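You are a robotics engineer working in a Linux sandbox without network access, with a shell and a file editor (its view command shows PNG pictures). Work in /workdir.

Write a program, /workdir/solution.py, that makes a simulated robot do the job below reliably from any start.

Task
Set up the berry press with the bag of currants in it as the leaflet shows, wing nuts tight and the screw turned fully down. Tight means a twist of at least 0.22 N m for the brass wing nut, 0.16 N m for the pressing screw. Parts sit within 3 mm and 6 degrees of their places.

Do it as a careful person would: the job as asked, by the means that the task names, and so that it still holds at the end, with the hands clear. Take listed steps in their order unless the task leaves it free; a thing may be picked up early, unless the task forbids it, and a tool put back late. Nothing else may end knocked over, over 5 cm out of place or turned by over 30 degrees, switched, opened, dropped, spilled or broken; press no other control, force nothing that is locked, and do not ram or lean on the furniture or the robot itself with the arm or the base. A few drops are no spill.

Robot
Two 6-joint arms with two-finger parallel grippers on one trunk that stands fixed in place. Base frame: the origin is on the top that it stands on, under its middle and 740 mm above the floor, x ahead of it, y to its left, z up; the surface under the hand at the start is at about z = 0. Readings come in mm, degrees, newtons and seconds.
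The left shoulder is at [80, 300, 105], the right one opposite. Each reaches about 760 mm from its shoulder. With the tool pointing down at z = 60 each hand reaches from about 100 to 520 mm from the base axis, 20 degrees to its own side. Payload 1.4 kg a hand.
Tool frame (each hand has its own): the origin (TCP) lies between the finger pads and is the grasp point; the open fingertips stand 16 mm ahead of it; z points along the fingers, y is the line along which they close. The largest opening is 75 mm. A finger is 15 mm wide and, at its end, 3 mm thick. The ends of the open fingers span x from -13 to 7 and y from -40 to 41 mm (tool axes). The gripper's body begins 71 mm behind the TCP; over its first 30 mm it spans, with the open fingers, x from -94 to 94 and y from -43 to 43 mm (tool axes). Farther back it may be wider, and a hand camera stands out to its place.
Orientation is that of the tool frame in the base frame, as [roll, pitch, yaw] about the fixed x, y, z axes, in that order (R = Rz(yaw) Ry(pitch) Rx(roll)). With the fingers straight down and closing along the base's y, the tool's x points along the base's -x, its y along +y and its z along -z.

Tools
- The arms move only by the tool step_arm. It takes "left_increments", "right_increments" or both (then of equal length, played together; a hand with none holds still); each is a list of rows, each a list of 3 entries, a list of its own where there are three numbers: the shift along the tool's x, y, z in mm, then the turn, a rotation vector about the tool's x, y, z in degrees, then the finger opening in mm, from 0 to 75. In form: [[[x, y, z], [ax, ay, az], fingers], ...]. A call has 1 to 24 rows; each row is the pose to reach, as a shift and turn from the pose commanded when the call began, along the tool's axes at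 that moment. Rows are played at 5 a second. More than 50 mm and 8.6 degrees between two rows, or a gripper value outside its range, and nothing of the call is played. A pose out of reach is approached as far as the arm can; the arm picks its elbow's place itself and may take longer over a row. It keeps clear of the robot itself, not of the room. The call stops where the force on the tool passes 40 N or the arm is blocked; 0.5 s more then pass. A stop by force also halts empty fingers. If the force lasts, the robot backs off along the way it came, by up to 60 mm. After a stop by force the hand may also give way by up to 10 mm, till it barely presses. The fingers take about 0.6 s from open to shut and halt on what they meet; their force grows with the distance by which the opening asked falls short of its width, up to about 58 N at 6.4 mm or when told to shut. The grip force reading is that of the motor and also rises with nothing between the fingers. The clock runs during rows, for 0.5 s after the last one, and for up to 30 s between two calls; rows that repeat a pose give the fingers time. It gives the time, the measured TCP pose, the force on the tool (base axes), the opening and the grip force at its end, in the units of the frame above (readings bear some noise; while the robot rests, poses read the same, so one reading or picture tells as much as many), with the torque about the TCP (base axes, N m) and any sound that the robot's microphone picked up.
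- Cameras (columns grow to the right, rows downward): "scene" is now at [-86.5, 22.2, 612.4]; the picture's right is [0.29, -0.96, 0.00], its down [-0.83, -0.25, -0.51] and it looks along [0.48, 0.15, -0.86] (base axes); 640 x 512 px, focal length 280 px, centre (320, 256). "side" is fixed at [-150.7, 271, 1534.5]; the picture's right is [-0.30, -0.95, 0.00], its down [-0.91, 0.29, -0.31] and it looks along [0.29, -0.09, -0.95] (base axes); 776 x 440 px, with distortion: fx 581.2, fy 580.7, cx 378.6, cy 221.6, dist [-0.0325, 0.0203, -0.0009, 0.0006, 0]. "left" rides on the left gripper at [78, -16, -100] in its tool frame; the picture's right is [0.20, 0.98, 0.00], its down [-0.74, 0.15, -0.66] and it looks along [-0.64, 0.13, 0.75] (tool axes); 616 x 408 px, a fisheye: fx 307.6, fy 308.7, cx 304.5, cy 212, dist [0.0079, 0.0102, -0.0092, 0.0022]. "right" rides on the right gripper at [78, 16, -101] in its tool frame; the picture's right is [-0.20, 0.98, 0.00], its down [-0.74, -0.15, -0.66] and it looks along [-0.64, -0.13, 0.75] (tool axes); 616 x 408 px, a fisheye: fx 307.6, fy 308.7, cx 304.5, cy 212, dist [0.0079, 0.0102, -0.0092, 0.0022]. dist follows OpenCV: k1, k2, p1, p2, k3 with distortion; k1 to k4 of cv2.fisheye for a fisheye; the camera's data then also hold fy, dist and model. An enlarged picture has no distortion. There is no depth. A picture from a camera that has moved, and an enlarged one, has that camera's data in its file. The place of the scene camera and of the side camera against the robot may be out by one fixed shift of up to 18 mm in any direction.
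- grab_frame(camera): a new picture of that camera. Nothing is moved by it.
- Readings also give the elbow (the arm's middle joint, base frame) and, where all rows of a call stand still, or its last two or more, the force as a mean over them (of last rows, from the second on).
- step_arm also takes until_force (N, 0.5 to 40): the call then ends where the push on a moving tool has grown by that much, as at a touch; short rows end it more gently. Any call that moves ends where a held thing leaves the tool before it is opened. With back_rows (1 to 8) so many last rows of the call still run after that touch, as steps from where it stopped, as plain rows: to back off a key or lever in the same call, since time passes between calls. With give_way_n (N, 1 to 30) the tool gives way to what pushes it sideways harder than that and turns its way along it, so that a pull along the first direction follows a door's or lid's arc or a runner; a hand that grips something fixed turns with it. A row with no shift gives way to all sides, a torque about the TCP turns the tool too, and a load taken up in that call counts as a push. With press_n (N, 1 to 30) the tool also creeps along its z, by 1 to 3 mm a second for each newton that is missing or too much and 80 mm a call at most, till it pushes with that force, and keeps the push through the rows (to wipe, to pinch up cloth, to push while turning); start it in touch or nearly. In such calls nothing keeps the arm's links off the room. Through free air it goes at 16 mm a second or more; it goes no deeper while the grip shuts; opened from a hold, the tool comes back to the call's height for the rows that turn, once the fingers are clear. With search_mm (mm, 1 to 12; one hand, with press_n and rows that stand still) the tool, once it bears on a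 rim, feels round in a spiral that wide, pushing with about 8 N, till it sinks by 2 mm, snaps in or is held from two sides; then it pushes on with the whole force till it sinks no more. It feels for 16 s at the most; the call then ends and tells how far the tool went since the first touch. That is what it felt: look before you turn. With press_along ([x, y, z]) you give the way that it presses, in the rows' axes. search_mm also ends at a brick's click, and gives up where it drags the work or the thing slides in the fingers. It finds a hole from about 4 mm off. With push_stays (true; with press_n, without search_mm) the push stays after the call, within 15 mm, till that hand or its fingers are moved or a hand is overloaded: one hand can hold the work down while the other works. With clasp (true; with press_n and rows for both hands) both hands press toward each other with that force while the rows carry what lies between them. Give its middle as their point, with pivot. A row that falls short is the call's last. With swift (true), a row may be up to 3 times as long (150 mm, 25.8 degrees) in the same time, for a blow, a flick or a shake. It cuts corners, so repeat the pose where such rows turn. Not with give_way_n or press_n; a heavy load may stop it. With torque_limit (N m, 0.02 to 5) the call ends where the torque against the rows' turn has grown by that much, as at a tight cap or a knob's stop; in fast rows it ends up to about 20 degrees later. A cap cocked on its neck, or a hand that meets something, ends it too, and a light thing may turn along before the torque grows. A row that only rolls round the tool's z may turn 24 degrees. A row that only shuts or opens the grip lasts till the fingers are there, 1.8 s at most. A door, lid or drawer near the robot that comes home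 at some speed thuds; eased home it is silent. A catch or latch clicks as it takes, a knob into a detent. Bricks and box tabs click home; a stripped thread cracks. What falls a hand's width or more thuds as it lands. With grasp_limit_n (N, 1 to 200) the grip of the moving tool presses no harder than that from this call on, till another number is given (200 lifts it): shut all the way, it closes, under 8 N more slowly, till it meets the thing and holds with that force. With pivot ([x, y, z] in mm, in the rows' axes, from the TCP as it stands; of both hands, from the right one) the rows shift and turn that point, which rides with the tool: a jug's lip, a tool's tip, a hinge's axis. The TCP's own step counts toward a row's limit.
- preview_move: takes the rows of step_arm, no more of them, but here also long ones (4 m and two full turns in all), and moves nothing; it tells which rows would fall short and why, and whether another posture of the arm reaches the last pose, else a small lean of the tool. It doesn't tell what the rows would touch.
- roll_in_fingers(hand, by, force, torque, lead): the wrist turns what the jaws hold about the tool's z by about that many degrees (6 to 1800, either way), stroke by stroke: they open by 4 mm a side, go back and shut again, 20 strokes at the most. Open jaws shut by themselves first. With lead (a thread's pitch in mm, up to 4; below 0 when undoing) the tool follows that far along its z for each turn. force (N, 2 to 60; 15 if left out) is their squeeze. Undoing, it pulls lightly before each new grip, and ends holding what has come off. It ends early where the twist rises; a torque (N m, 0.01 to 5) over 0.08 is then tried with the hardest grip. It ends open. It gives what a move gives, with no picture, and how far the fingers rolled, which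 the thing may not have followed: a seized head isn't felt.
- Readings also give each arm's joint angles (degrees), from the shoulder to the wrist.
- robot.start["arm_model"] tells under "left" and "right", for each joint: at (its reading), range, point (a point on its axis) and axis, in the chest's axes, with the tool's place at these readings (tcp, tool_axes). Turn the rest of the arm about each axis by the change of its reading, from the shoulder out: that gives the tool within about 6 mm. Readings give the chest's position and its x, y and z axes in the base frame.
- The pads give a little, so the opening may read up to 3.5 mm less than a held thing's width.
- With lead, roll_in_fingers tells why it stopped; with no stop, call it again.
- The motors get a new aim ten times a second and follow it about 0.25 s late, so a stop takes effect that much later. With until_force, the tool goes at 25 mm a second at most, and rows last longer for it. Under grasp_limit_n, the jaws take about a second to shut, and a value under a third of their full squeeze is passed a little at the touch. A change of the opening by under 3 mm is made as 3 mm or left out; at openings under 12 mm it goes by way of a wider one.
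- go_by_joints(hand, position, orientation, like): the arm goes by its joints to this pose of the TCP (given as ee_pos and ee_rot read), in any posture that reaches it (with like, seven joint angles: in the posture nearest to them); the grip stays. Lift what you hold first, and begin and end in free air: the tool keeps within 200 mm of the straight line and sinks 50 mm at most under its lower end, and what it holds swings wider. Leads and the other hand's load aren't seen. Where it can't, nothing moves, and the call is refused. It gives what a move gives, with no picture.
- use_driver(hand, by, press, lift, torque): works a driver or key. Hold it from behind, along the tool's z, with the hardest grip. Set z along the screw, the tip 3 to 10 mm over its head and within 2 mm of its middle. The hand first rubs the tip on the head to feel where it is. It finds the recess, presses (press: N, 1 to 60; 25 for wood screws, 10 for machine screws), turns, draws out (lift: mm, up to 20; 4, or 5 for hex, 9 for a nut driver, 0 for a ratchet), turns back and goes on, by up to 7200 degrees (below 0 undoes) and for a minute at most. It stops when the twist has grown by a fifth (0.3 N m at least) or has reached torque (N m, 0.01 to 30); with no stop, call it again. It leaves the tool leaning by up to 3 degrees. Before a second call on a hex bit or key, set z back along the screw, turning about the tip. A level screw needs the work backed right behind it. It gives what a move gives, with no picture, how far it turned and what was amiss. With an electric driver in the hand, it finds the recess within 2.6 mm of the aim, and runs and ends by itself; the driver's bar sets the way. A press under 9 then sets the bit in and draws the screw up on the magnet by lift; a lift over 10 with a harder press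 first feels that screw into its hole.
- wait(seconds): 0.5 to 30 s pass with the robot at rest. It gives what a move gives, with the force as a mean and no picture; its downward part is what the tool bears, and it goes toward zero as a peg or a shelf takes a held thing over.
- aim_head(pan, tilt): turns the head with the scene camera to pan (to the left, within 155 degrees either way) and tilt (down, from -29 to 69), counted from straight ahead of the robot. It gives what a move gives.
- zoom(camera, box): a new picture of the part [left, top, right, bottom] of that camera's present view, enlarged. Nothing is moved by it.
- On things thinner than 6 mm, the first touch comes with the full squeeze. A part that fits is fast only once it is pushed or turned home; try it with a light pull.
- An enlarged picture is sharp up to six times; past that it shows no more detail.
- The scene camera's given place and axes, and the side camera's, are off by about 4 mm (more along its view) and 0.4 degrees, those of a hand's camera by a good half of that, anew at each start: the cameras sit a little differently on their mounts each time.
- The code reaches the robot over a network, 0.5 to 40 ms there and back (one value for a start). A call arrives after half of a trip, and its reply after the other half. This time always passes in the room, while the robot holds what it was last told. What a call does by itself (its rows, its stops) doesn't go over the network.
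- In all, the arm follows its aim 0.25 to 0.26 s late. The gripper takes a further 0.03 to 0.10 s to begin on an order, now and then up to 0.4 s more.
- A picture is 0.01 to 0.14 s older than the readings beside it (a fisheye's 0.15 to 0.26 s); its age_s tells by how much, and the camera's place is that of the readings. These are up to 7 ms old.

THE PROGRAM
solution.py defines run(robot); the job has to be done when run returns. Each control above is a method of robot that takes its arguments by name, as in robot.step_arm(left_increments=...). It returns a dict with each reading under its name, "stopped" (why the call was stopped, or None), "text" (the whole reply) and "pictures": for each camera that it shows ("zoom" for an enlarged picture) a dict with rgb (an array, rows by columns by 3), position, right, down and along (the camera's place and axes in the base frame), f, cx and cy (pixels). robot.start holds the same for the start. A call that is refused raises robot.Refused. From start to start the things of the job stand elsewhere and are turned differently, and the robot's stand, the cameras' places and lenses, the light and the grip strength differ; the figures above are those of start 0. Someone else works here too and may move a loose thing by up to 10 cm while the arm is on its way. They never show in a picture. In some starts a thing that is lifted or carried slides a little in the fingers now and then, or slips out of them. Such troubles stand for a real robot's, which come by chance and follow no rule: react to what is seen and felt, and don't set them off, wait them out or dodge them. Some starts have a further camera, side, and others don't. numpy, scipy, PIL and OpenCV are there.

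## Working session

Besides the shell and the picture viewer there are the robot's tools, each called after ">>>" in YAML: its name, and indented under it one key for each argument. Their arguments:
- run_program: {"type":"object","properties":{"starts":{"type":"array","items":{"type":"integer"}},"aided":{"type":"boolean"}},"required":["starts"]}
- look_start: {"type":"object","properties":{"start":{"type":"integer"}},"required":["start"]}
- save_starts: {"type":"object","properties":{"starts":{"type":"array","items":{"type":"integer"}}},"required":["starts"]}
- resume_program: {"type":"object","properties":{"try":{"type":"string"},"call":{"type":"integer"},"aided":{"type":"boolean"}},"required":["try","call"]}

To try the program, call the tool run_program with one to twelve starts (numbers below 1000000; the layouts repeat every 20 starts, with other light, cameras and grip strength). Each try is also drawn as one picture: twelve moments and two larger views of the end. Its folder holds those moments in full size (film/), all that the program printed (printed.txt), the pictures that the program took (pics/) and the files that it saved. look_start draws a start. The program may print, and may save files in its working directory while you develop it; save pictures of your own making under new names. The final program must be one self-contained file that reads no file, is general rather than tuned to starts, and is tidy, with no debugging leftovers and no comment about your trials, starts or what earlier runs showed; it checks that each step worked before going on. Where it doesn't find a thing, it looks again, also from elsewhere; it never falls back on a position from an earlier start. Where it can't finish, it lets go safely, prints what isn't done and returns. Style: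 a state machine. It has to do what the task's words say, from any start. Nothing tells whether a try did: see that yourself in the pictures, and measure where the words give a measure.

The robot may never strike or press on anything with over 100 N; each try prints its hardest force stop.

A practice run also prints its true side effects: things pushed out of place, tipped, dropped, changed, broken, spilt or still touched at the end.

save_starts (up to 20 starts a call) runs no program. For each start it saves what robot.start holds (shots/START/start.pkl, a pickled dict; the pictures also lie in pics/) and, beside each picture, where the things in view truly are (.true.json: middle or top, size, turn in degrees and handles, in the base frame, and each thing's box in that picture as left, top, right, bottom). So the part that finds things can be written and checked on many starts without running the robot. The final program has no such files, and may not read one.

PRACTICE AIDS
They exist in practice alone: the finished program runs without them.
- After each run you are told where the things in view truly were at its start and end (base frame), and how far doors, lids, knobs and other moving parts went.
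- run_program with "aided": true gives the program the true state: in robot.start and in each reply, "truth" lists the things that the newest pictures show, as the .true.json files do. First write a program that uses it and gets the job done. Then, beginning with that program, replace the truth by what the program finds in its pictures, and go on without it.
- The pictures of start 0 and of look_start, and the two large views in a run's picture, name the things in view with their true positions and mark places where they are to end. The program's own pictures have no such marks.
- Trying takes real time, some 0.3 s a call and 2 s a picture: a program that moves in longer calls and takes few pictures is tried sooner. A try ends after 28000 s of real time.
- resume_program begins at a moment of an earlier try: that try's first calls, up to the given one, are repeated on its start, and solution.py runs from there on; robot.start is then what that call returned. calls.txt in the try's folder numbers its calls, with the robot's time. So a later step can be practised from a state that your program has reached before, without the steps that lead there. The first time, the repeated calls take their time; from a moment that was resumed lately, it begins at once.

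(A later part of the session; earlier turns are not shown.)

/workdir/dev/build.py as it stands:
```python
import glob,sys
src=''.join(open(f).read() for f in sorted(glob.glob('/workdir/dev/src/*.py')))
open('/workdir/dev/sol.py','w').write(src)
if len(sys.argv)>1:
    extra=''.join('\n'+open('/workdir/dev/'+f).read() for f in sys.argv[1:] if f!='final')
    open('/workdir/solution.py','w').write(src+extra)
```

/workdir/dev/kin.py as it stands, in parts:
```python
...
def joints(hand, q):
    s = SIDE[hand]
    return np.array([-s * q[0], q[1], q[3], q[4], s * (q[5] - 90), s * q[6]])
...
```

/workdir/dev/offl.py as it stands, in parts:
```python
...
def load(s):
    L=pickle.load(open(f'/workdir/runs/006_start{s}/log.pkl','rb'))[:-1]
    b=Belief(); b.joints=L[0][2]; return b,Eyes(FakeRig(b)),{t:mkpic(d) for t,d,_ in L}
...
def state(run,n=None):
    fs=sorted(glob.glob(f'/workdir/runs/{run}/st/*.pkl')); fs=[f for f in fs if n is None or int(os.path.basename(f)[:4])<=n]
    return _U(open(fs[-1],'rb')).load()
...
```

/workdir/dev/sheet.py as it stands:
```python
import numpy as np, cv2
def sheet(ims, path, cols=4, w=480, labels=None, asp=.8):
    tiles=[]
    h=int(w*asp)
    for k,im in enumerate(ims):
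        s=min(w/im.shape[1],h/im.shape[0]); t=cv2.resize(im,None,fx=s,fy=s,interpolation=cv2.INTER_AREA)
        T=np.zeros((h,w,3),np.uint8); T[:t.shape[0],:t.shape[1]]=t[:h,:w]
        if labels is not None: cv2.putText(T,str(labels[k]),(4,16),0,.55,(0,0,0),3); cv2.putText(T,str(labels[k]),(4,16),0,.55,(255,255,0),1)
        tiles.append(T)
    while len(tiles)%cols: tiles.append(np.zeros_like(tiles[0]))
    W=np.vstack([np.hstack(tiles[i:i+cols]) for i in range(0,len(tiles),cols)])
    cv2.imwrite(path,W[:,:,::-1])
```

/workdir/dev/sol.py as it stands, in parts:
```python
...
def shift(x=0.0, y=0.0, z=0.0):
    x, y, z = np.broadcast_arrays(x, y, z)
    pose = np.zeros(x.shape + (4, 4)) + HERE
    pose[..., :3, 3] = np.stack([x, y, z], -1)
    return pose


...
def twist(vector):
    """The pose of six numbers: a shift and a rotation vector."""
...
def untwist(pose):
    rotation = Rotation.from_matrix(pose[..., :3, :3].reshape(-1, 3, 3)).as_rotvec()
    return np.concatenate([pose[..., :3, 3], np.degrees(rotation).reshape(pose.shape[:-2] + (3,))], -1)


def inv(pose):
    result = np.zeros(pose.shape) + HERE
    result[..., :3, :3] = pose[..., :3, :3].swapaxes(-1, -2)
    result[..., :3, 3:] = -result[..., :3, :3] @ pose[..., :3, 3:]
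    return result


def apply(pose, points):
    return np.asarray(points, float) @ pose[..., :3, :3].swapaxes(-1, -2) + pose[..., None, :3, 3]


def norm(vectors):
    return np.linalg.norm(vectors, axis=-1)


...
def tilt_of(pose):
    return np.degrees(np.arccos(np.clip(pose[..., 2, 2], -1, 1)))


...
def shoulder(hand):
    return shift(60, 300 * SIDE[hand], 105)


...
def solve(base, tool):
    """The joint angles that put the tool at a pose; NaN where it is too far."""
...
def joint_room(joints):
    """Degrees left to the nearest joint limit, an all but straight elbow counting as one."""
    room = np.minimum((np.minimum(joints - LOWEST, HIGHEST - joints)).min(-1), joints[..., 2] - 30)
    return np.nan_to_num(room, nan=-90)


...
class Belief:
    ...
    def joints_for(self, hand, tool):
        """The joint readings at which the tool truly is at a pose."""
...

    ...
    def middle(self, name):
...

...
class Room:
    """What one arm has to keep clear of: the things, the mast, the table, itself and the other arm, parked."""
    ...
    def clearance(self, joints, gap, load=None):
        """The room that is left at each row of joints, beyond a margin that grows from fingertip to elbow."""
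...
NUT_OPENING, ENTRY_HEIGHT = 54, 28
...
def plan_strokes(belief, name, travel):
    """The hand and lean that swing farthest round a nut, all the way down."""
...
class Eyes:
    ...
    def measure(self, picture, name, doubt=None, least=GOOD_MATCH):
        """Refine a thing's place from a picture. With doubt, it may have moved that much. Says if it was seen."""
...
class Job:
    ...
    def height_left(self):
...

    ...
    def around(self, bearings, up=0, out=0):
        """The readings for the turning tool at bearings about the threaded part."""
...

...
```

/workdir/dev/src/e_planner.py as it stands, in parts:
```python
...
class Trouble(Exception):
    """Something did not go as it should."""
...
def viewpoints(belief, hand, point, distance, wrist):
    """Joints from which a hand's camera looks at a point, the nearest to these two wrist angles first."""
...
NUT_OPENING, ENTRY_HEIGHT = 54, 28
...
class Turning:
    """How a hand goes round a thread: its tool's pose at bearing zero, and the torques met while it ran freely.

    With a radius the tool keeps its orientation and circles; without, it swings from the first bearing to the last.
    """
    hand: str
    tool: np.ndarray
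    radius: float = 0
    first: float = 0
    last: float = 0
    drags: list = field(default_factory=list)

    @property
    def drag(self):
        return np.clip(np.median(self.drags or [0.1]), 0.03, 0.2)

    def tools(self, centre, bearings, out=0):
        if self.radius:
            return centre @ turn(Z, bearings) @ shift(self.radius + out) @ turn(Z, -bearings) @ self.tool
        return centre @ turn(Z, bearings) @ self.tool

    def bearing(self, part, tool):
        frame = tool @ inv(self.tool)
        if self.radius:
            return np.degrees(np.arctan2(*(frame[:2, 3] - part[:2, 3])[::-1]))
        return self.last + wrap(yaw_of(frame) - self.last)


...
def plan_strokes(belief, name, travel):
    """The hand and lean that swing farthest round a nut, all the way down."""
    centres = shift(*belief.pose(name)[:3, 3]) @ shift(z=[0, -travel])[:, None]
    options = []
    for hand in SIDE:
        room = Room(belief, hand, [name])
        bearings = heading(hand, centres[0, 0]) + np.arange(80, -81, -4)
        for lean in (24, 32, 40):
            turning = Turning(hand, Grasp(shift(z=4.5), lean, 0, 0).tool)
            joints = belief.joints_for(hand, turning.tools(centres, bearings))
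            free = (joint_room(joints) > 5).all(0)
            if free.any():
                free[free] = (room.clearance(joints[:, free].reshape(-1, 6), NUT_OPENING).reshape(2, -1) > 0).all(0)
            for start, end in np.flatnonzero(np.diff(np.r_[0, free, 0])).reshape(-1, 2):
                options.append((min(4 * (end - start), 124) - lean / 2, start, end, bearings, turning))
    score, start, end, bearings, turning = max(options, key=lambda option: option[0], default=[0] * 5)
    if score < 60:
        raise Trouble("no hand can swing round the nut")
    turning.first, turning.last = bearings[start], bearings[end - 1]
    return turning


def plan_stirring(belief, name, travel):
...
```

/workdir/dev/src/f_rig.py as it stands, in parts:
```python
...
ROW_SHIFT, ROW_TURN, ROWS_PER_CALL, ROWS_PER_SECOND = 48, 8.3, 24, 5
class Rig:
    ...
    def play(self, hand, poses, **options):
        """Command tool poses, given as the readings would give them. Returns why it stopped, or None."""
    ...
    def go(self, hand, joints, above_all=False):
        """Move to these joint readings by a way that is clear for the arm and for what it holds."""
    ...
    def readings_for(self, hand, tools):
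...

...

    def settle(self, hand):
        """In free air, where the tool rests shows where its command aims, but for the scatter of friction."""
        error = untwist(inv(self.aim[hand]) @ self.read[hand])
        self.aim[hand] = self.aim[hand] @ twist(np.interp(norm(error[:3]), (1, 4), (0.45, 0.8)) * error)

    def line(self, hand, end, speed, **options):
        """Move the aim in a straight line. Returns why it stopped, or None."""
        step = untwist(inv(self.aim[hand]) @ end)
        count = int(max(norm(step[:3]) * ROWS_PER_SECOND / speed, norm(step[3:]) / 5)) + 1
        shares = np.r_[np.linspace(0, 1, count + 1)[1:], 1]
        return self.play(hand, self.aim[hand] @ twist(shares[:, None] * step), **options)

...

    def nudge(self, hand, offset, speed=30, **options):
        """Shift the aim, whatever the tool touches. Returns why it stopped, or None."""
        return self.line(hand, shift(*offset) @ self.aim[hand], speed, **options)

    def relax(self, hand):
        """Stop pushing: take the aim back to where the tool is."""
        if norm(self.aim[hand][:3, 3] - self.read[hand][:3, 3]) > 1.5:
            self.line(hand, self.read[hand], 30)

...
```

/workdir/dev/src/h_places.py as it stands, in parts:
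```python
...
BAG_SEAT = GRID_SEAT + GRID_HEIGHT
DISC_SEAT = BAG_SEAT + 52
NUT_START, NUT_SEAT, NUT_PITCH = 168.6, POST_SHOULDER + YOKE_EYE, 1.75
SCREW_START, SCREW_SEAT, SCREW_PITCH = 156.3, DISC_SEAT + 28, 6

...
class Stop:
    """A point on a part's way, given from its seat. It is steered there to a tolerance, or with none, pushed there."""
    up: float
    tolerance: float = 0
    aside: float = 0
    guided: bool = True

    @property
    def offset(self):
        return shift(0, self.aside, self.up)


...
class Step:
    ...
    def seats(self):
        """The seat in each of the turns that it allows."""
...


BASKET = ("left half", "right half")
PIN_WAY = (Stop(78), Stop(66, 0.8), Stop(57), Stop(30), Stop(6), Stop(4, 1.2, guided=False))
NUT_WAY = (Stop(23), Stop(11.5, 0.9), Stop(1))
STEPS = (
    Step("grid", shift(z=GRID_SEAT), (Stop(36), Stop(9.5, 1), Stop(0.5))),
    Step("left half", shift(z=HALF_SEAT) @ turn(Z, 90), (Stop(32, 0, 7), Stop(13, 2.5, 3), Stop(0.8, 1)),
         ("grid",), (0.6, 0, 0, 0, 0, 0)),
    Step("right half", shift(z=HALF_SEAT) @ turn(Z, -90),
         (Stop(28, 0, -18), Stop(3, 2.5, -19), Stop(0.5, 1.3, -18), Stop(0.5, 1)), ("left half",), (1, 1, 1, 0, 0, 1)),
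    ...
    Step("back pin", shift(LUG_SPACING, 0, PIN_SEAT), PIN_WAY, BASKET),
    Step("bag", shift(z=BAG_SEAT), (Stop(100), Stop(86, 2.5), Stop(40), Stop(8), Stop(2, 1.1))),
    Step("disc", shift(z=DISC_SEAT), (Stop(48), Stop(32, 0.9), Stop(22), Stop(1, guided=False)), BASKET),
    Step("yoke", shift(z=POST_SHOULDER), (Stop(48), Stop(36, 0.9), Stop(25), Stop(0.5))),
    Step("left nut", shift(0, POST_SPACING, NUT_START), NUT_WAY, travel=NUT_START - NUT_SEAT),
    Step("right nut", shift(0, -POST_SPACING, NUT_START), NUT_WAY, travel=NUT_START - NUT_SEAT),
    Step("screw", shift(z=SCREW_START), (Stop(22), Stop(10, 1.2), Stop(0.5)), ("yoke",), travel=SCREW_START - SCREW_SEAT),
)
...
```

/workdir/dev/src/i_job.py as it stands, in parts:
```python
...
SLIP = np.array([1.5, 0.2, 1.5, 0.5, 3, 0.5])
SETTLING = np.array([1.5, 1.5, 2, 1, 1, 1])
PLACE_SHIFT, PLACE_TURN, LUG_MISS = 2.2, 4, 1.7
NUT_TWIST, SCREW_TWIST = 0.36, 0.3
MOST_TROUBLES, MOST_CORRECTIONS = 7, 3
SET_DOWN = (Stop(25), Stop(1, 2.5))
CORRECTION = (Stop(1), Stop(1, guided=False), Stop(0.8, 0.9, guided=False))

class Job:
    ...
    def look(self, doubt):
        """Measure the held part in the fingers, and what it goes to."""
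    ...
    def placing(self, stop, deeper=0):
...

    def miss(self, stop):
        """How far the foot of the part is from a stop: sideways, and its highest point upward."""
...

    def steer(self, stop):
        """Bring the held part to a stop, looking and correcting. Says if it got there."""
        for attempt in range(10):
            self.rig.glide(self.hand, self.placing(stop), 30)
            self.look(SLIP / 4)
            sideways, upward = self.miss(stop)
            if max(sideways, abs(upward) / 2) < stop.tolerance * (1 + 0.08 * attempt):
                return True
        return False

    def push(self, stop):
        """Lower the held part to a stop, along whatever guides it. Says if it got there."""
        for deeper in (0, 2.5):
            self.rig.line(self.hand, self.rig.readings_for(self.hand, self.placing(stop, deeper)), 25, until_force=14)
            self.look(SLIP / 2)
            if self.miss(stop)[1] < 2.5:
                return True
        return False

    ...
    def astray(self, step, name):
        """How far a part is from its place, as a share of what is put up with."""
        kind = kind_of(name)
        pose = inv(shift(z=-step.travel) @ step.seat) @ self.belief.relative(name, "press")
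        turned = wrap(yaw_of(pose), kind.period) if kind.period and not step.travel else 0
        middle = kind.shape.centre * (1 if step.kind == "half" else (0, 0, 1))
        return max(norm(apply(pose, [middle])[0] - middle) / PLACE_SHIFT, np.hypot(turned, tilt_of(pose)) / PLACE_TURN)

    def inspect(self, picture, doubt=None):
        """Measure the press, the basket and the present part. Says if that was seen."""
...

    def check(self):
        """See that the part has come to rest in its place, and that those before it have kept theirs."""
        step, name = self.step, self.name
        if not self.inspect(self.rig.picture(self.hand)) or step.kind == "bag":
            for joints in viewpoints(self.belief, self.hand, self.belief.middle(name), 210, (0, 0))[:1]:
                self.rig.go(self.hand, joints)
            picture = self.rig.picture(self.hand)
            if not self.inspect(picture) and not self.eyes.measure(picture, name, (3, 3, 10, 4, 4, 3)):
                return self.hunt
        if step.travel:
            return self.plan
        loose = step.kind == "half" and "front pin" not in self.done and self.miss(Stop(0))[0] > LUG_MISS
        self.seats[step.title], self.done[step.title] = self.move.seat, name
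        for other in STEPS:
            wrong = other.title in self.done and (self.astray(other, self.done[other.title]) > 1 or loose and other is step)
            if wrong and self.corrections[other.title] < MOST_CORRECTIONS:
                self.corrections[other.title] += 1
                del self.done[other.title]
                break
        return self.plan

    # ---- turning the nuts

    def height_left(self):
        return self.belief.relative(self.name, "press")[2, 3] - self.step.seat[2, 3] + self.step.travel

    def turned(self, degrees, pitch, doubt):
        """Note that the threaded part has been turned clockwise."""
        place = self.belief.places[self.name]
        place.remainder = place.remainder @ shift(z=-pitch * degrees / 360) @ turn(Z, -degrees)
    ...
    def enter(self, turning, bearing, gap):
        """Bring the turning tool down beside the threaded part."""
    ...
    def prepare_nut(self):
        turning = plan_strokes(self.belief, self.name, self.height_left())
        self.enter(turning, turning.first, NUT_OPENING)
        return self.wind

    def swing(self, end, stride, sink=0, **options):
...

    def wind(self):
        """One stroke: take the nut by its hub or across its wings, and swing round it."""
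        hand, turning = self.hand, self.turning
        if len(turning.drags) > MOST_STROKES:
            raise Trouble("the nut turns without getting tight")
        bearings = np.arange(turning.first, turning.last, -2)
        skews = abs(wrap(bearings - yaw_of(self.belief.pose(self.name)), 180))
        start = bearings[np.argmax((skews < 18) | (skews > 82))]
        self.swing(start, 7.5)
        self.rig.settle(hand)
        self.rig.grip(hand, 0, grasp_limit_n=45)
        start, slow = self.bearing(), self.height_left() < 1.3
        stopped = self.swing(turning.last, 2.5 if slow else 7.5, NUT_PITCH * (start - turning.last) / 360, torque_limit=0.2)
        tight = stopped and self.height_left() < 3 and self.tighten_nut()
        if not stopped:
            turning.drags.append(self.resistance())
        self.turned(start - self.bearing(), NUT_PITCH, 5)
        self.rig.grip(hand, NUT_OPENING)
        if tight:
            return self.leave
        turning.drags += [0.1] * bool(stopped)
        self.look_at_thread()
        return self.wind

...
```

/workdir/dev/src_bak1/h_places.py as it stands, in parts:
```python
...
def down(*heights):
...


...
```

View /workdir/m.png

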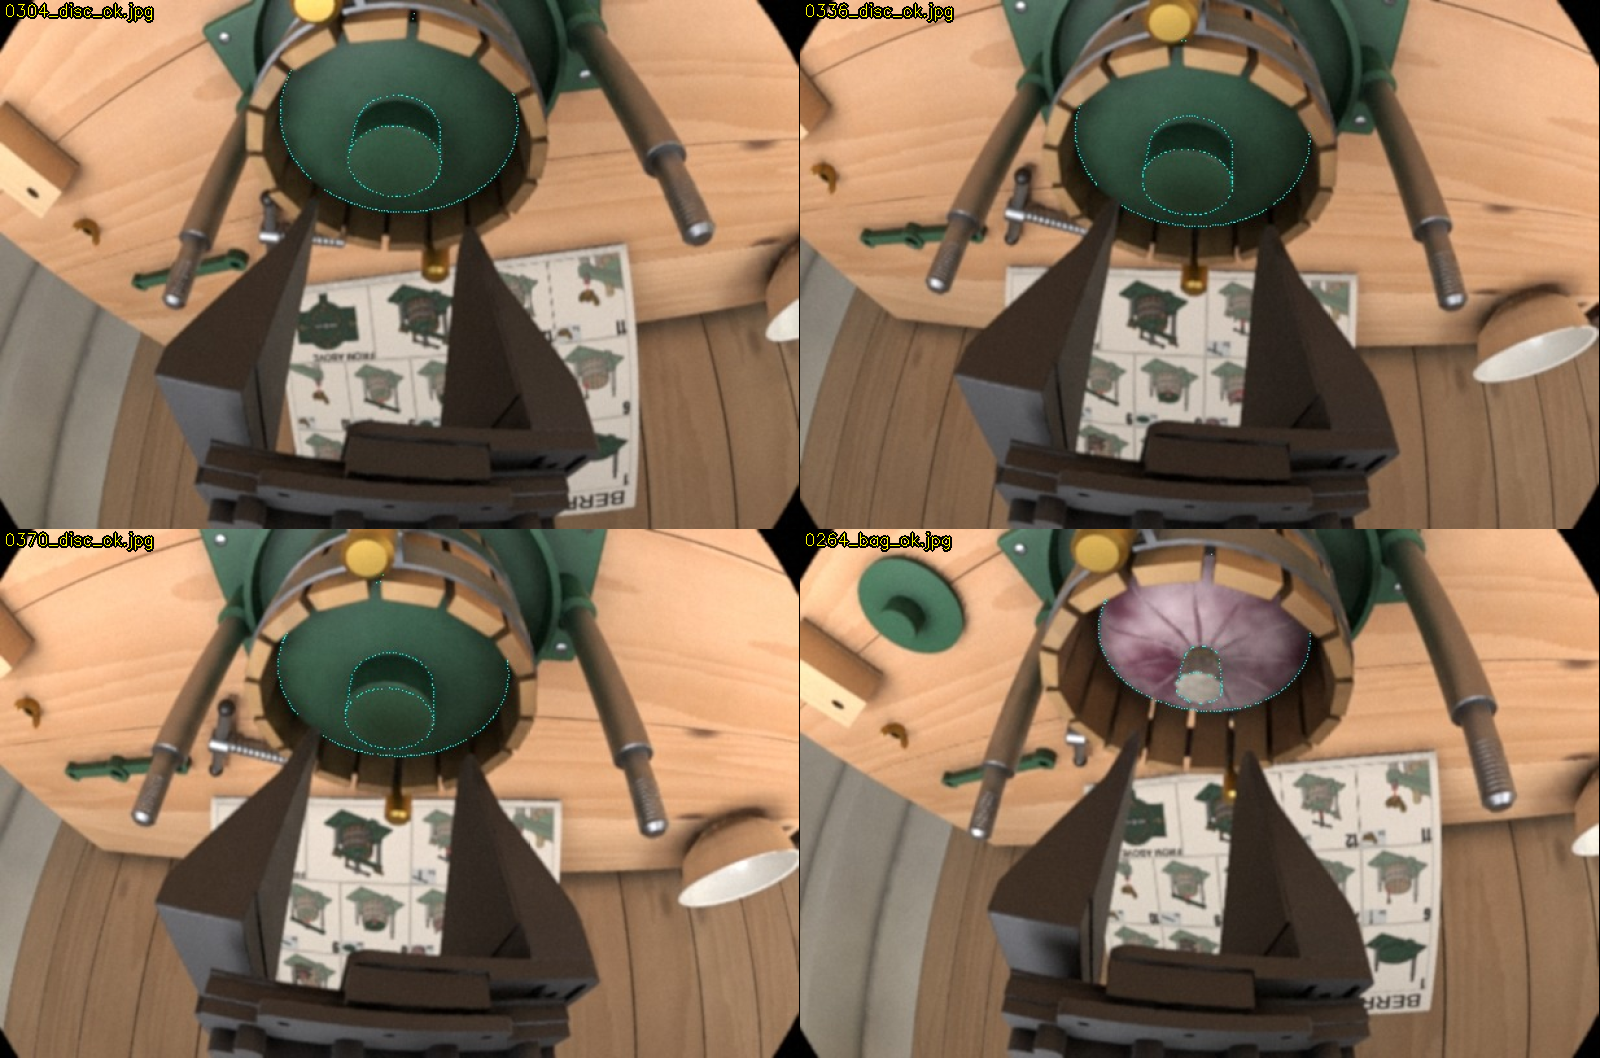

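```bash
cd /workdir/dev && ./tr 020_start0 245 262 "bag"; ./tr 020_start7 223 242 "bag"; cat > t12.py <<'EOF'
from offl import *
j=state('020_start7',360); b=j.belief
t=plan_strokes(b,j.name,j.height_left()); print(t.hand,t.first,t.last)
j.turning=t; j.hand=t.hand
P=j.around(t.first,ENTRY_HEIGHT); print(P.shape); q=solve(shoulder(t.hand),P); print(q,joint_room(q))
R=Room(b,t.hand); print(R.clearance(q[None],54), R.clearance(b.joints[t.hand][None],54))
EOF
OMP_NUM_THREADS=1 python3 t12.py
```

```text
 => l bag OK q0.53 479.8 249.3 18.8
[245 278] == carry | bag bag
[246 282] >l 13r -1.5 -153.9 -143.0 | 0.4 -0.9 -0.5 g0 F -1.2 1.0 -3.8 gap 17.0 17.4  => l bag OK q0.55 -2.3 -0.9 145.4 0.2 -0.0 -30.0
[247 282] == fit | bag bag
[248 284] >l 4r 5.1 1.4 12.6 | 0.1 -0.0 -0.0 g0 F 2.4 -2.1 -0.4 gap 17.0 17.1  => l bag OK q0.50 -2.6 1.2 131.4 0.4 0.7 -29.7
[250 285] >l 2r -1.1 0.5 0.2 | 0.1 -0.5 0.1 g0 F 1.6 -2.2 -0.4 gap 17.0 17.1  => l bag OK q0.55 -1.7 1.8 131.1 0.3 0.7 -29.5
[252 288] >l 11r 19.1 -1.1 41.4 | 0.1 -0.7 0.3 g0 until_force=14 F 2.4 -1.4 -1.7 gap 17.0 17.6  => l bag OK q0.64 0.1 1.3 85.6 0.1 0.2 -29.8
[254 290] >l 8r 14.1 -1.0 28.7 | 0.1 0.3 0.0 g0 until_force=14 F 1.6 -0.3 -2.1 gap 17.0 17.6  => l bag OK q0.77 1.9 0.5 54.7 0.1 -0.8 -29.6
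[256 291] >l 3r 2.6 -0.5 6.2 | 0.2 0.8 0.1 g0 F -0.6 0.5 -3.3 gap 17.0 16.9  => l bag OK q0.74 2.2 -0.2 48.9 0.0 -0.4 -29.9
[258 292] >l 2r 0.9 -0.6 0.4 | 0.1 0.3 0.1 g0 F -1.3 1.3 -4.7 gap 17.0 17.6  => l bag OK q0.75 1.3 -0.1 48.5 0.0 -0.4 -29.9
[260 293] >l 2r 0.3 -0.4 0.4 | 0.1 0.3 0.0 g0 F -2.2 1.2 -4.4 gap 17.0 17.5  => l bag OK q0.75 1.1 0.1 48.7 0.1 0.0 -29.9
[261 293] == release | bag bag
[262 294] >l 1r 0.0 0.0 0.0 g37 F -2.8 1.6 -1.9 gap 37.0 0.1 

 => r bag OK q0.62 168.0 98.5 19.0
[223 280] == carry | bag bag
[224 285] >r 19r 209.1 -264.5 -224.8 | 23.5 -0.3 55.6 g0 F 0.7 0.1 -2.5 gap 17.9 16.6  => r bag OK q0.59 -6.3 -3.1 141.2 1.0 1.5 15.2
[225 285] == fit | bag bag
[226 286] >r 3r 0.1 2.3 11.3 | 0.9 -1.4 -0.2 g0 F 3.1 -0.2 -0.9 gap 17.9 16.7  => r bag OK q0.62 -1.4 0.6 131.2 0.6 0.7 14.9
[228 289] >r 11r 17.8 0.1 42.0 | 0.3 -0.3 -0.3 g0 until_force=14 F 2.4 -0.7 -2.2 gap 17.9 17.0  => r bag OK q0.77 -3.1 1.7 85.2 0.1 1.6 15.2
[230 291] >r 8r 12.5 -0.1 29.9 | 0.1 -1.1 0.1 g0 until_force=14 F 1.6 0.0 -1.7 gap 17.9 16.8  => r bag OK q0.95 -0.6 2.2 53.1 0.3 -0.5 15.1
[232 293] >r 3r 1.9 -0.0 6.1 | 0.0 0.9 0.1 g0 F -3.1 -1.9 -6.2 gap 17.9 17.2  => r bag OK q0.93 -1.0 1.8 46.9 0.0 -0.1 14.9
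[234 294] >r 2r -0.6 -1.3 -0.0 | 0.0 0.1 0.0 g0 F -3.3 -1.5 -5.4 gap 17.9 16.5  => r bag OK q0.95 0.3 1.4 47.1 -0.0 -0.1 14.9
[236 295] >r 2r 0.1 -0.6 -0.7 | -0.1 0.0 -0.1 g0 F -3.0 0.2 -4.9 gap 17.9 16.6  => r bag OK q0.90 1.9 0.6 47.2 0.1 -0.1 14.8
[238 296] >r 2r 0.9 -0.4 -0.7 | -0.0 0.1 -0.1 g0 F 1.5 -0.5 -2.9 gap 17.9 16.8  => r bag OK q0.91 1.4 0.3 47.2 0.0 0.0 14.7
[240 297] >r 2r 0.6 -0.1 -0.7 | -0.0 -0.0 -0.1 g0 F 3.3 0.9 -3.0 gap 17.9 16.7  => r bag OK q0.95 1.2 0.3 47.9 0.0 -0.1 14.8
[241 297] == release | bag bag
[242 298] >r 1r 0.0 -0.0 0.0 g37 F 1.4 1.2 -1.7 gap 36.8 0.2 

right 87.4318979197496 -32.5681020802504
(4, 4)
[21.67 10.88 70.63 89.53 21.32 61.97] -1.5267268351671248
[16.11] [25.]
```

```bash
cd /workdir/dev && python3 - <<'EOF'
import re
def sub(f,a,b,cnt=1):
    s=open('src/'+f).read(); assert s.count(a)>=1,(f,a); open('src/'+f,'w').write(s.replace(a,b) if cnt==0 else s.replace(a,b,cnt))
sub('f_rig.py','''    def relax(self, hand):''','''    def feel(self, hand):
        """Bear down on the rim that the load stands on, and feel round for the hole."""
        self.relax(hand)
        self.play(hand, np.array([self.aim[hand]] * 4), press_n=6, search_mm=3, press_along=(-self.aim[hand][2, :3]).tolist())
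        self.aim[hand] = self.read[hand]

    def relax(self, hand):''')
sub('i_job.py','''        for deeper in (0, 2.5):
            self.rig.line(self.hand, self.rig.readings_for(self.hand, self.placing(stop, deeper)), 25, until_force=14)
''','''        for deeper in (0, 2.5, None):
            if deeper is None:
                self.rig.feel(self.hand)
            else:
                self.rig.line(self.hand, self.rig.readings_for(self.hand, self.placing(stop, deeper)), 25, until_force=14)
''')
EOF
cat > sub.py <<'EOF'
def sub(f,a,b,cnt=1):
    s=open('/workdir/dev/src/'+f).read(); assert s.count(a)>=1,(f,a); open('/workdir/dev/src/'+f,'w').write(s.replace(a,b) if cnt==0 else s.replace(a,b,cnt))
def between(f,a,b,new):
    s=open('/workdir/dev/src/'+f).read(); i=s.index(a); j=s.index(b,i); open('/workdir/dev/src/'+f,'w').write(s[:i]+new+s[j:])
EOF
python3 - <<'EOF'
import json
c=json.load(open('/workdir/dev/cfg.json')); c['stop']=8; json.dump(c,open('/workdir/dev/cfg.json','w'))
EOF
python3 build.py x_dev.py
```

```text
(no output)
```

>>> resume_program:
  try: "020_start0"
  call: 384

```text
start 0: the program ran to its end; ended at 477 s after 66 calls; force stops 0; side effects: none; picture: runs/021_start0/film.png
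truly, at the start (base frame, mm): wooden drain grid middle [413.0, 452.0, 8.0], turned -98.0 degrees; stave basket half middle [258.0, 351.0, 45.0], turned 93.0 degrees; stave basket half middle [253.0, 495.0, 45.0], turned 85.0 degrees; brass-headed pin middle [248.0, -223.0, 47.0], turned -80.0 degrees; brass-headed pin middle [258.0, -279.0, 47.0], turned -80.0 degrees; tied bag of currants middle [484.0, 250.0, 37.0], turned 4.0 degrees; green pressing disc middle [298.0, -83.0, 14.0], turned 94.0 degrees; green yoke middle [535.0, -211.0, 9.0], turned -88.0 degrees; brass wing nut middle [68.0, -123.0, 11.0], turned 105.0 degrees; brass wing nut middle [414.0, -279.0, 11.0], turned 6.0 degrees; pressing screw middle [510.0, -7.0, 10.0], turned -31.0 degrees; pin holder middle [291.0, -245.0, 20.0], turned -80.0 degrees; berry press leaflet middle [703.0, 104.0, 133.0], turned -90.0 degrees
truly, at the end (base frame, mm): wooden drain grid middle [349.0, 150.0, 38.0], turned 89.0 degrees; stave basket half middle [348.0, 123.0, 81.0], turned 89.0 degrees; stave basket half middle [349.0, 176.0, 81.0], turned -91.0 degrees; brass-headed pin middle [277.0, 150.0, 94.0], turned -37.0 degrees; brass-headed pin middle [420.0, 149.0, 94.0], turned -1.0 degrees; tied bag of currants middle [352.0, 151.0, 83.0], turned 4.0 degrees; green pressing disc middle [350.0, 149.0, 112.0], turned 125.0 degrees; green yoke middle [350.0, 150.0, 153.0], turned -90.0 degrees; brass wing nut middle [68.0, -123.0, 11.0], turned 105.0 degrees; brass wing nut middle [414.0, -279.0, 11.0], turned 6.0 degrees; pressing screw middle [510.0, -7.0, 10.0], turned -31.0 degrees; pin holder middle [291.0, -245.0, 20.0], turned -80.0 degrees; berry press leaflet middle [703.0, 104.0, 133.0],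 turned -90.0 degrees
done 8 {} {'right half': 3, 'front pin': 3, 'disc': 3} sim 477 wall 111 calls 450
```

```bash
cd /workdir/dev && W=600 ./lg 021_start0 392 408 "see . (press|half|pin)"
```

```text
[392 416] see r yoke OK q0.67 n154 inn -0.7 0.2 0.1 0.3 -0.2 0.4 | press 0.2 0.5 178.3 0.3 -0.0 0.2
[393 418] >r 4r 7.8 -0.4 6.5 | 0.1 0.3 0.1 g0 until_force=14 @ 346.7 140.6 201.0 F 0.1 -0.2 2.7 M -0.15 0.03 -0.06 gap 31.1 57.8 
[394 418] see r yoke OK q0.68 n157 inn -0.7 -0.1 -0.1 -0.2 0.1 0.3 | press 0.7 1.6 176.0 0.6 -0.5 0.2
[395 419] >r 2r 2.0 -0.5 1.8 | 0.1 -0.2 0.1 g0 until_force=14 @ 346.9 140.3 200.4 F 0.2 -0.3 8.4 M -0.27 -0.01 -0.09 gap 31.1 58.1 
[396 419] see r yoke OK q0.67 n147 inn -0.4 0.1 0.0 -0.2 0.1 0.1 | press 0.7 1.5 175.8 0.6 -0.5 0.1
[397 420] >r 3r -7.4 -0.3 -5.0 | 0.1 -0.8 -0.3 g0 @ 346.6 140.9 202.1 F -2.7 -5.0 -8.0 M 0.00 -0.03 0.01 gap 31.1 57.3 
[398 425] >r 4r 0.0 0.0 0.0 g0 press_n=6 search_mm=3 press_along=[ 0.8 -0. 0.7] @ 348.2 140.1 168.1 F 1.7 1.5 -0.2 M -0.32 -0.04 -0.05 gap 31.1 58.0 STOP 4 (right hand): it sank and bears again, or is held from two sides; the commanded pose is now the measured one the right tool went since the first touch: [2.4, -0.7, -32.8]
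[399 425] see r yoke OK q0.52 n149 inn -1.0 -0.1 0.3 0.1 -0.1 0.5 | press 2.6 0.6 143.9 -0.2 -0.4 -1.1
[400 426] >r 2r 0.6 1.8 -1.4 | -1.1 -0.1 -0.4 g0 until_force=14 @ 348.4 138.9 168.3 F -2.4 -1.8 -3.5 M 0.05 -0.06 -0.14 gap 31.1 57.7 
[401 426] see r yoke OK q0.65 n153 inn -1.8 -0.1 0.4 0.1 -0.1 1.1 | press 0.4 -0.2 144.3 0.1 -0.3 0.4
[401 426] == release | yoke yoke wall 29
[402 428] >r 2r -0.1 -2.5 0.5 | 0.7 -0.0 0.3 g0 @ 349.2 138.4 168.1 F -0.3 1.9 2.7 M -0.21 -0.01 -0.14 gap 31.1 58.0 
[403 430] >r 1r 0.0 -0.0 0.0 g52 @ 349.0 138.6 168.1 F -0.1 0.4 -0.6 M 0.00 0.01 0.00 gap 52.1 0.1 
[404 431] >r 5r -16.1 -0.1 -35.9 | 0.2 0.0 0.1 g52 @ 343.4 125.2 202.5 F -0.5 1.1 -2.3 M 0.02 0.00 -0.04 gap 52.1 0.0 
[404 431] == check | yoke yoke wall 35
[405 431] see r yoke OK q0.62 n214 inn -0.8 0.1 0.3 0.1 -0.4 0.2 | press 0.2 -0.1 144.2 0.1 -0.4 0.5
[405 431] == plan | front pin yoke wall 36
[406 437] >r 24r 548.4 -257.8 -608.7 | 90.6 1.4 88.0 g52 @ 299.7 -733.8 191.0 F -2.9 4.5 -2.4 M 0.01 -0.02 0.04 gap 52.1 0.0 
[407 440] >r 14r 227.6 -407.0 -209.2 | 45.5 2.0 50.4 g52 @ -212.1 -698.2 183.5 F 0.8 1.0 -0.4 M -0.08 0.00 0.02 gap 52.1 0.0 
[407 440] == approach | front pin pin 2 left lean 16 w14.8 cost 1.2 final True wall 43
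[408 446] >l 24r 540.9 -81.3 -493.4 | 69.3 16.9 106.9 g29 @ 272.6 140.2 211.3 F -2.0 2.3 -2.4 M -0.02 -0.04 -0.01 gap 28.6 0.0 
```

```bash
cd /workdir/dev && python3 - <<'EOF'
from sub import *
between('f_rig.py','    def settle(self, hand):','    def nudge(','''    def settle(self, hand, trust=0.45):
        """In free air, where the tool rests shows where its command aims, but for the scatter of friction."""
        error = untwist(inv(self.aim[hand]) @ self.read[hand])
        self.aim[hand] = self.aim[hand] @ twist(np.interp(norm(error[:3]), (1, 4), (trust, 0.85)) * error)

    def line(self, hand, ends, speed, **options):
        """Move the aim in straight lines to one pose or several. Returns why it stopped, or None."""
        poses = [self.aim[hand]]
        for end in np.reshape(ends, (-1, 4, 4)):
            step = untwist(inv(poses[-1]) @ end)
            count = int(np.nan_to_num(max(norm(step[:3]) * ROWS_PER_SECOND / speed, norm(step[3:]) / 5))) + 1
            poses += list(poses[-1] @ twist(np.r_[np.linspace(0, 1, count + 1)[1:], 1][:, None] * step))
        return self.play(hand, np.array(poses[1:]), **options)

    def glide(self, hand, tool, speed=60, hop=0):
        """Bring the tool to a pose close by, through free air.

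        Coming down on it from a hop leaves the joints' friction as it is on the further way down.
        """
        stopped = self.line(hand, self.readings_for(hand, shift(z=[hop, 0] if hop else [0]) @ tool), speed)
        if stopped:
            raise Trouble(f"the {hand} arm was stopped: {stopped}")
        self.settle(hand, 0.85 if hop else 0.55)

''')
sub('f_rig.py','''        poses = [self.aim[hand]]
        for end in np.reshape(ends, (-1, 4, 4)):''','''        if not np.isfinite(ends).all():
            raise Trouble("a pose is out of reach")
        poses = [self.aim[hand]]
        for end in np.reshape(ends, (-1, 4, 4)):''')
sub('f_rig.py','int(np.nan_to_num(max(norm(step[:3]) * ROWS_PER_SECOND / speed, norm(step[3:]) / 5))) + 1','int(max(norm(step[:3]) * ROWS_PER_SECOND / speed, norm(step[3:]) / 5)) + 1')
sub('f_rig.py','''        self.aim[hand] = self.read[hand]

    def relax''','''        self.aim[hand] = self.read[hand]

    def relax''')
sub('h_places.py','''    guided: bool = True

''','''    guided: bool = True
    hop: float = 0

''')
sub('h_places.py','Stop(66, 0.8)','Stop(66, 0.8, hop=6)')
sub('h_places.py','Stop(11.5, 0.9)','Stop(11.5, 0.9, hop=6)')
sub('h_places.py','Stop(9.5, 1)','Stop(9.5, 1, hop=6)')
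sub('h_places.py','Stop(32, 0.9), Stop(22)','Stop(32, 0.9, hop=6), Stop(22)')
sub('h_places.py','Stop(36, 0.9)','Stop(36, 0.8, hop=6)')
sub('h_places.py','Stop(10, 1.2)','Stop(10, 1.2, hop=6)')
sub('h_places.py','Stop(2, 1.1)','Stop(2, 0.8)')
sub('h_places.py','DISC_SEAT = BAG_SEAT + 52','DISC_SEAT = BAG_SEAT + 53')
sub('h_places.py','156.3, DISC_SEAT + 28, 6','156.3, DISC_SEAT + 27.5, 6')
sub('i_job.py','self.rig.glide(self.hand, self.placing(stop), 30)','self.rig.glide(self.hand, self.placing(stop), 30, stop.hop)')
sub('i_job.py','CORRECTION = (Stop(1), Stop(1, guided=False), Stop(0.8, 0.9, guided=False))','CORRECTION = (Stop(1), Stop(0.8, 0.9, guided=False))')
sub('i_job.py','''        for deeper in (0, 2.5, None):
            if deeper is None:
                self.rig.feel(self.hand)
            else:
                self.rig.line(self.hand, self.rig.readings_for(self.hand, self.placing(stop, deeper)), 25, until_force=14)
            self.look(SLIP / 2)
            if self.miss(stop)[1] < 2.5:
                return True
        return False
''','''        for deeper in (0, 2.5):
            if self.miss(stop)[1] > deeper:
                self.rig.line(self.hand, self.rig.readings_for(self.hand, self.placing(stop, deeper)), 25, until_force=14)
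                self.look(SLIP / 2)
        if self.miss(stop)[1] > 2.5:
            self.rig.feel(self.hand)
            self.look(SLIP)
        return self.miss(stop)[1] <= 2.5
''')
sub('i_job.py','PLACE_SHIFT, PLACE_TURN, LUG_MISS = 2.2, 4, 1.7','PLACE_SHIFT, PLACE_TURN, LUG_MISS = 2.4, 4.5, 1.7')
between('i_job.py','        if not self.inspect(self.rig.picture(self.hand)) or','    # ---- turning the nuts','''        if not self.inspect(self.rig.picture(self.hand)):
            for joints in viewpoints(self.belief, self.hand, self.belief.middle(name), 250, (0, 0))[:1]:
                self.rig.go(self.hand, joints)
            picture = self.rig.picture(self.hand)
            if not self.inspect(picture) and not self.eyes.measure(picture, name, (3, 3, 10, 4, 4, 3)):
                return self.hunt
        if step.travel:
            return self.plan
        loose = step.kind == "half" and "front pin" not in self.done and self.miss(Stop(0))[0] > LUG_MISS
        self.seats[step.title], self.done[step.title] = self.move.seat, name
        for other in STEPS[1:5] if "back pin" in self.done and "bag" not in self.done else [step]:
            wrong = self.astray(other, self.done[other.title]) > 1 or loose
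            if wrong and self.corrections[other.title] < MOST_CORRECTIONS:
                self.corrections[other.title] += 1
                del self.done[other.title]
                break
        return self.plan

''')
sub('i_job.py','MOST_TROUBLES, MOST_CORRECTIONS = 7, 3','MOST_TROUBLES, MOST_CORRECTIONS = 7, 2')
sub('i_job.py','''        return max(norm(apply(pose, [middle])[0] - middle) / PLACE_SHIFT, np.hypot(turned, tilt_of(pose)) / PLACE_TURN)''','''        shifted = (apply(pose, [middle])[0] - middle) * (1, 1, 0.7)
        return max(norm(shifted) / PLACE_SHIFT, np.hypot(turned, tilt_of(pose)) / PLACE_TURN)''')
# nut entry bearing
sub('e_planner.py','''    turning.first, turning.last = bearings[start], bearings[end - 1]
''','''    turning.first, turning.last = bearings[start], bearings[end - 1]
    above = belief.joints_for(turning.hand, turning.tools(centres[0] @ shift(z=ENTRY_HEIGHT), bearings[start:end]))
    turning.entry = bearings[start + joint_room(above).argmax()]
''')
sub('e_planner.py','''    last: float = 0
    drags''','''    last: float = 0
    entry: float = 0
    drags''')
sub('i_job.py','self.enter(turning, turning.first, NUT_OPENING)','self.enter(turning, turning.entry, NUT_OPENING)')
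sub('i_job.py','''        if tight:
            return self.leave
        turning.drags +=''','''        if tight:
            self.swing(turning.entry, 7.5)
            return self.leave
        turning.drags +=''')
EOF
python3 - <<'EOF'
import json
c=json.load(open('/workdir/dev/cfg.json')); c['stop']=99; json.dump(c,open('/workdir/dev/cfg.json','w'))
EOF
python3 build.py x_dev.py
```

```text
(no output)
```

>>> resume_program:
  try: "020_start7"
  call: 360

```text
start 7: the program ran to its end; ended at 1430 s after 686 calls; force stops 0; side effects: none; picture: runs/022_start7/film.png
truly, at the start (base frame, mm): wooden drain grid middle [501.0, -200.0, 8.0], turned 142.0 degrees; stave basket half middle [180.0, -154.0, 45.0], turned 121.0 degrees; stave basket half middle [262.0, 71.0, 45.0], turned 80.0 degrees; brass-headed pin middle [272.0, -610.0, 47.0], turned -99.0 degrees; brass-headed pin middle [263.0, -666.0, 47.0], turned -99.0 degrees; tied bag of currants middle [484.0, 195.0, 37.0], turned -147.0 degrees; green pressing disc middle [200.0, -389.0, 14.0], turned 31.0 degrees; green yoke middle [497.0, -670.0, 9.0], turned 135.0 degrees; brass wing nut middle [378.0, -465.0, 11.0], turned -103.0 degrees; brass wing nut middle [550.0, -373.0, 11.0], turned -142.0 degrees; pressing screw middle [96.0, -614.0, 10.0], turned -101.0 degrees; pin holder middle [305.0, -644.0, 20.0], turned -99.0 degrees; must basin middle [690.0, 230.0, 43.0], turned -90.0 degrees
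truly, at the end (base frame, mm): wooden drain grid middle [349.0, -250.0, 38.0], turned -90.0 degrees; stave basket half middle [350.0, -276.0, 81.0], turned 90.0 degrees; stave basket half middle [349.0, -223.0, 81.0], turned -90.0 degrees; brass-headed pin middle [278.0, -249.0, 94.0], turned -30.0 degrees; brass-headed pin middle [422.0, -250.0, 94.0], turned -42.0 degrees; tied bag of currants middle [352.0, -250.0, 83.0], turned 106.0 degrees; green pressing disc middle [350.0, -250.0, 112.0], turned 105.0 degrees; green yoke middle [350.0, -249.0, 153.0], turned -90.0 degrees; brass wing nut middle [350.0, -350.0, 169.0], turned -24.0 degrees; brass wing nut middle [350.0, -150.0, 169.0], turned -156.0 degrees; pressing screw middle [350.0, -249.0, 194.0], turned 149.0 degrees
screw: the screw is not to be seen on its thread
screw: the screw is not to be seen
screw: the screw is not to be seen
screw: the screw is not to be seen
screw: the screw is not to be seen
screw: the screw is not to be seen
screw: the screw is not to be seen
screw: the screw is not to be seen
Not done: screw
done 10 {'screw': 8} {'disc': 2} sim 1430 wall 1264 calls 1046
```

```bash
cd /workdir/dev && grep -nE "==|!!" /workdir/runs/022_start7/log.txt | grep -v "== wind" | sed 's/^[0-9]*://; s/== //' | head -40 | awk '{printf "%s; ", $0}'; echo; N=$(grep -m1 "prepare_screw" /workdir/runs/022_start7/log.txt | sed 's/\[\([0-9]*\).*/\1/'); ./lg 022_start7 $((N-8)) $((N+22)) "see . (press|half|pin|yoke)" | cut -c1-170
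```

```text
[360 401] plan | left nut nut 2  wall 0; [360 401] prepare_nut | left nut nut 2  wall 0; [489 639] tighten_nut | left nut nut 2  wall 310; [498 648] leave | left nut nut 2  wall 325; [500 649] plan | right nut nut 2  wall 327; [500 649] approach | right nut nut 1 right lean 24 w21 cost 2.0 final True wall 327; [502 654] grasp | right nut nut 1  wall 332; [511 661] carry | right nut nut 1  wall 342; [513 664] fit | right nut nut 1  wall 347; [519 669] release | right nut nut 1  wall 356; [521 672] check | right nut nut 1  wall 358; [522 672] plan | right nut nut 1  wall 359; [522 672] prepare_nut | right nut nut 1  wall 359; [652 922] tighten_nut | right nut nut 1  wall 671; [662 930] leave | right nut nut 1  wall 691; [664 932] plan | screw nut 1  wall 693; [664 932] approach | screw screw right lean -12 w13.4 cost 1.8 final True wall 693; [667 939] grasp | screw screw  wall 699; [674 944] carry | screw screw  wall 708; [677 952] fit | screw screw  wall 718; [683 956] release | screw screw  wall 727; [686 961] check | screw screw  wall 734; [687 961] plan | screw screw  wall 735; [687 961] prepare_screw | screw screw  wall 735; [692 968] stir | screw screw  wall 742; [696 971] stir | screw screw  wall 749; [700 975] !! Trouble the screw is not to be seen on its thread; [700 975] recover | screw screw  wall 757; [706 985] hunt | screw screw  wall 768; [707 985] plan | screw screw  wall 769; [707 985] search | screw screw  wall 769; [723 993] sweep | screw screw  wall 785; [743 1030] !! Trouble the screw is not to be seen; [743 1030] recover | screw screw  wall 824; [745 1033] plan | screw screw  wall 826; [745 1033] search | screw screw  wall 826; [762 1045] sweep | screw screw  wall 844; [776 1073] plan | screw screw  wall 872; [776 1073] approach | screw screw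 left lean 0 w13.4 cost 4.5 final False wall 872; [778 1077] hunt | screw screw  wall 876; 
[679 954] see r screw OK q0.71 n63 inn 0.4 -0.7 -0.3 -1.0 0.3 -0.1 | press -2.6 -0.9 163.3 -1.0 1.4 -75.0
[680 955] >r 5r -2.7 1.1 1.8 | -0.2 -1.4 -0.4 g0 @ 344.9 -250.7 195.9 F 0.3 -0.5 -0.4 M 0.04 0.08 0.06 gap 14.1 55.9 
[681 955] see r screw OK q0.72 n75 inn 0.3 -0.7 -0.5 -0.2 0.2 -0.2 | press 0.9 1.1 165.6 0.1 -0.1 -74.8
[682 956] >r 3r 8.7 -0.7 1.4 | 0.0 0.1 0.0 g0 until_force=14 @ 345.7 -251.1 188.5 F -6.2 -1.0 1.2 M -0.02 0.24 0.04 gap 14.1 55.8 
[683 956] see r screw OK q0.68 n47 inn 0.4 -1.8 -1.7 -0.5 0.8 -0.1 | press 1.5 1.0 158.6 0.6 -0.4 -74.9
[683 956] == release | screw screw wall 727
[684 957] >r 2r -1.5 -0.1 0.8 | 0.1 -0.5 -0.1 g0 @ 347.2 -251.1 190.4 F -3.7 0.2 1.8 M 0.03 0.18 0.02 gap 14.1 56.0 
[685 959] >r 1r 0.0 0.0 0.0 g29 @ 346.8 -251.3 190.4 F -0.1 0.0 0.1 M 0.00 0.02 0.02 gap 29.1 0.1 
[686 961] >r 5r -1.1 -0.9 -39.8 | -0.0 -0.4 -0.1 g29 @ 313.1 -261.4 206.7 F 1.2 1.1 -2.5 M 0.07 -0.04 -0.04 gap 29.1 0.0 
[686 961] == check | screw screw wall 734
[687 961] see r screw OK q0.63 n204 inn 0.9 -0.4 0.6 0.2 -0.6 -0.4 | press 2.8 -0.5 156.9 -0.2 -0.6 -75.2
[687 961] == plan | screw screw wall 735
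[687 961] == prepare_screw | screw screw wall 735
[688 963] >r 1r 0.0 0.0 -0.0 g0 grasp_limit_n=10 @ 312.5 -260.7 206.1 F -0.5 0.3 0.0 M 0.03 0.01 0.02 gap 0.0 8.1 
[689 966] >r 13r -66.2 -18.2 54.6 | 5.1 52.6 2.5 g0 @ 377.3 -265.0 265.6 F -1.6 -0.8 -2.9 M 0.05 -0.04 -0.02 gap 0.0 8.4 
[690 966] see r screw OK q0.76 n231 inn -1.3 -0.7 -1.8 1.2 0.5 -1.0 | press 1.7 0.3 156.2 0.4 -0.6 -76.1
[691 968] >r 5r 14.4 1.8 24.2 | -0.2 -0.4 -0.1 g0 @ 375.9 -263.6 236.3 F 2.5 -0.3 2.6 M 0.00 0.05 -0.03 gap 0.0 8.8 
[692 968] see r screw OK q0.76 n257 inn -0.3 0.3 -0.6 0.7 0.2 -0.3 | press 2.0 0.6 156.0 0.8 -0.8 -76.2
[692 968] == stir | screw screw wall 742
[693 969] >r 3r 25.8 -18.5 -15.1 | 0.0 -0.2 0.1 g0 @ 354.1 -282.5 238.3 F 3.5 0.0 2.9 M 0.03 0.00 -0.04 gap 0.0 8.8 
[694 970] >r 3r 25.9 17.0 -15.5 | 0.1 0.0 -0.0 g0 @ 324.0 -272.5 240.9 F 3.5 -1.0 2.7 M -0.01 -0.05 0.06 gap 0.0 8.1 
[695 971] >r 3r -0.2 34.4 0.2 | 0.1 -0.1 -0.1 g0 @ 314.4 -242.0 238.2 F -1.9 -1.2 -3.8 M -0.02 -0.02 0.04 gap 0.0 8.5 
[696 971] see r screw OK q0.53 n146 inn -1.6 4.1 1.8 -1.3 -0.1 26.2 | press 4.3 2.1 158.0 -0.2 -0.0 -61.7
[696 971] == stir | screw screw wall 749
[697 973] >r 3r -21.8 19.6 10.6 | -0.4 0.3 -0.1 g0 @ 328.4 -219.9 236.8 F -2.7 -1.6 -2.7 M -0.08 0.03 -0.02 gap 0.0 8.1 
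[698 974] >r 3r -28.7 -10.5 17.3 | 0.1 -0.1 0.0 g0 @ 364.2 -222.0 237.5 F -2.2 0.8 -2.5 M -0.01 0.01 -0.07 gap 0.0 8.4 
[699 975] >r 3r -6.9 -34.1 3.9 | 0.0 0.0 0.1 g0 @ 379.5 -251.4 239.7 F 1.9 3.1 3.3 M -0.02 0.05 -0.03 gap 0.0 8.6 
[700 975] see r screw NO q0.37 n253 inn 3.2 -2.1 -1.9 -2.1 1.0 -15.0 | press 4.3 2.1 157.8 -0.2 -0.1 -72.6
[700 975] !! Trouble the screw is not to be seen on its thread
[700 975] == recover | screw screw wall 757
[701 976] >r 2r 0.6 3.5 -1.8 | -0.6 0.3 0.3 g0 @ 380.3 -251.0 241.1 F -1.0 0.1 -0.3 M -0.03 0.05 -0.06 gap 0.0 8.8 
[702 977] >r 1r 0.0 0.0 0.0 g20 @ 380.2 -249.7 241.4 F 0.1 -0.2 -0.2 M 0.07 -0.04 0.01 gap 19.8 0.1 
[703 978] >r 4r -7.6 0.4 -12.9 g20 @ 380.0 -250.0 256.4 F -2.2 -0.4 -3.0 M 0.06 -0.05 0.01 gap 19.8 0.0 
[704 984] >r 24r 559.9 -382.9 -261.1 | 74.4 -7.0 103.7 g20 @ -172.6 -714.7 189.9 F -1.5 -0.9 1.0 M 0.07 0.02 0.03 gap 19.8 0.0 
[705 985] >r 3r 0.8 -43.9 5.6 | 3.6 -0.2 4.1 g20 @ -215.1 -696.9 184.4 F 2.8 3.5 -2.6 M 0.03 -0.01 0.03 gap 19.8 0.1 
[706 985] see s screw NO q0.35 n247 inn -1.6 -8.4 0.3 1.3 -1.1 -18.1 | press 4.3 2.1 157.8 -0.2 -0.1 -72.6
[706 985] == hunt | screw screw wall 768
[707 985] identify screw NO
[707 985] == plan | screw screw wall 769
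[707 985] == search | screw screw wall 769
```

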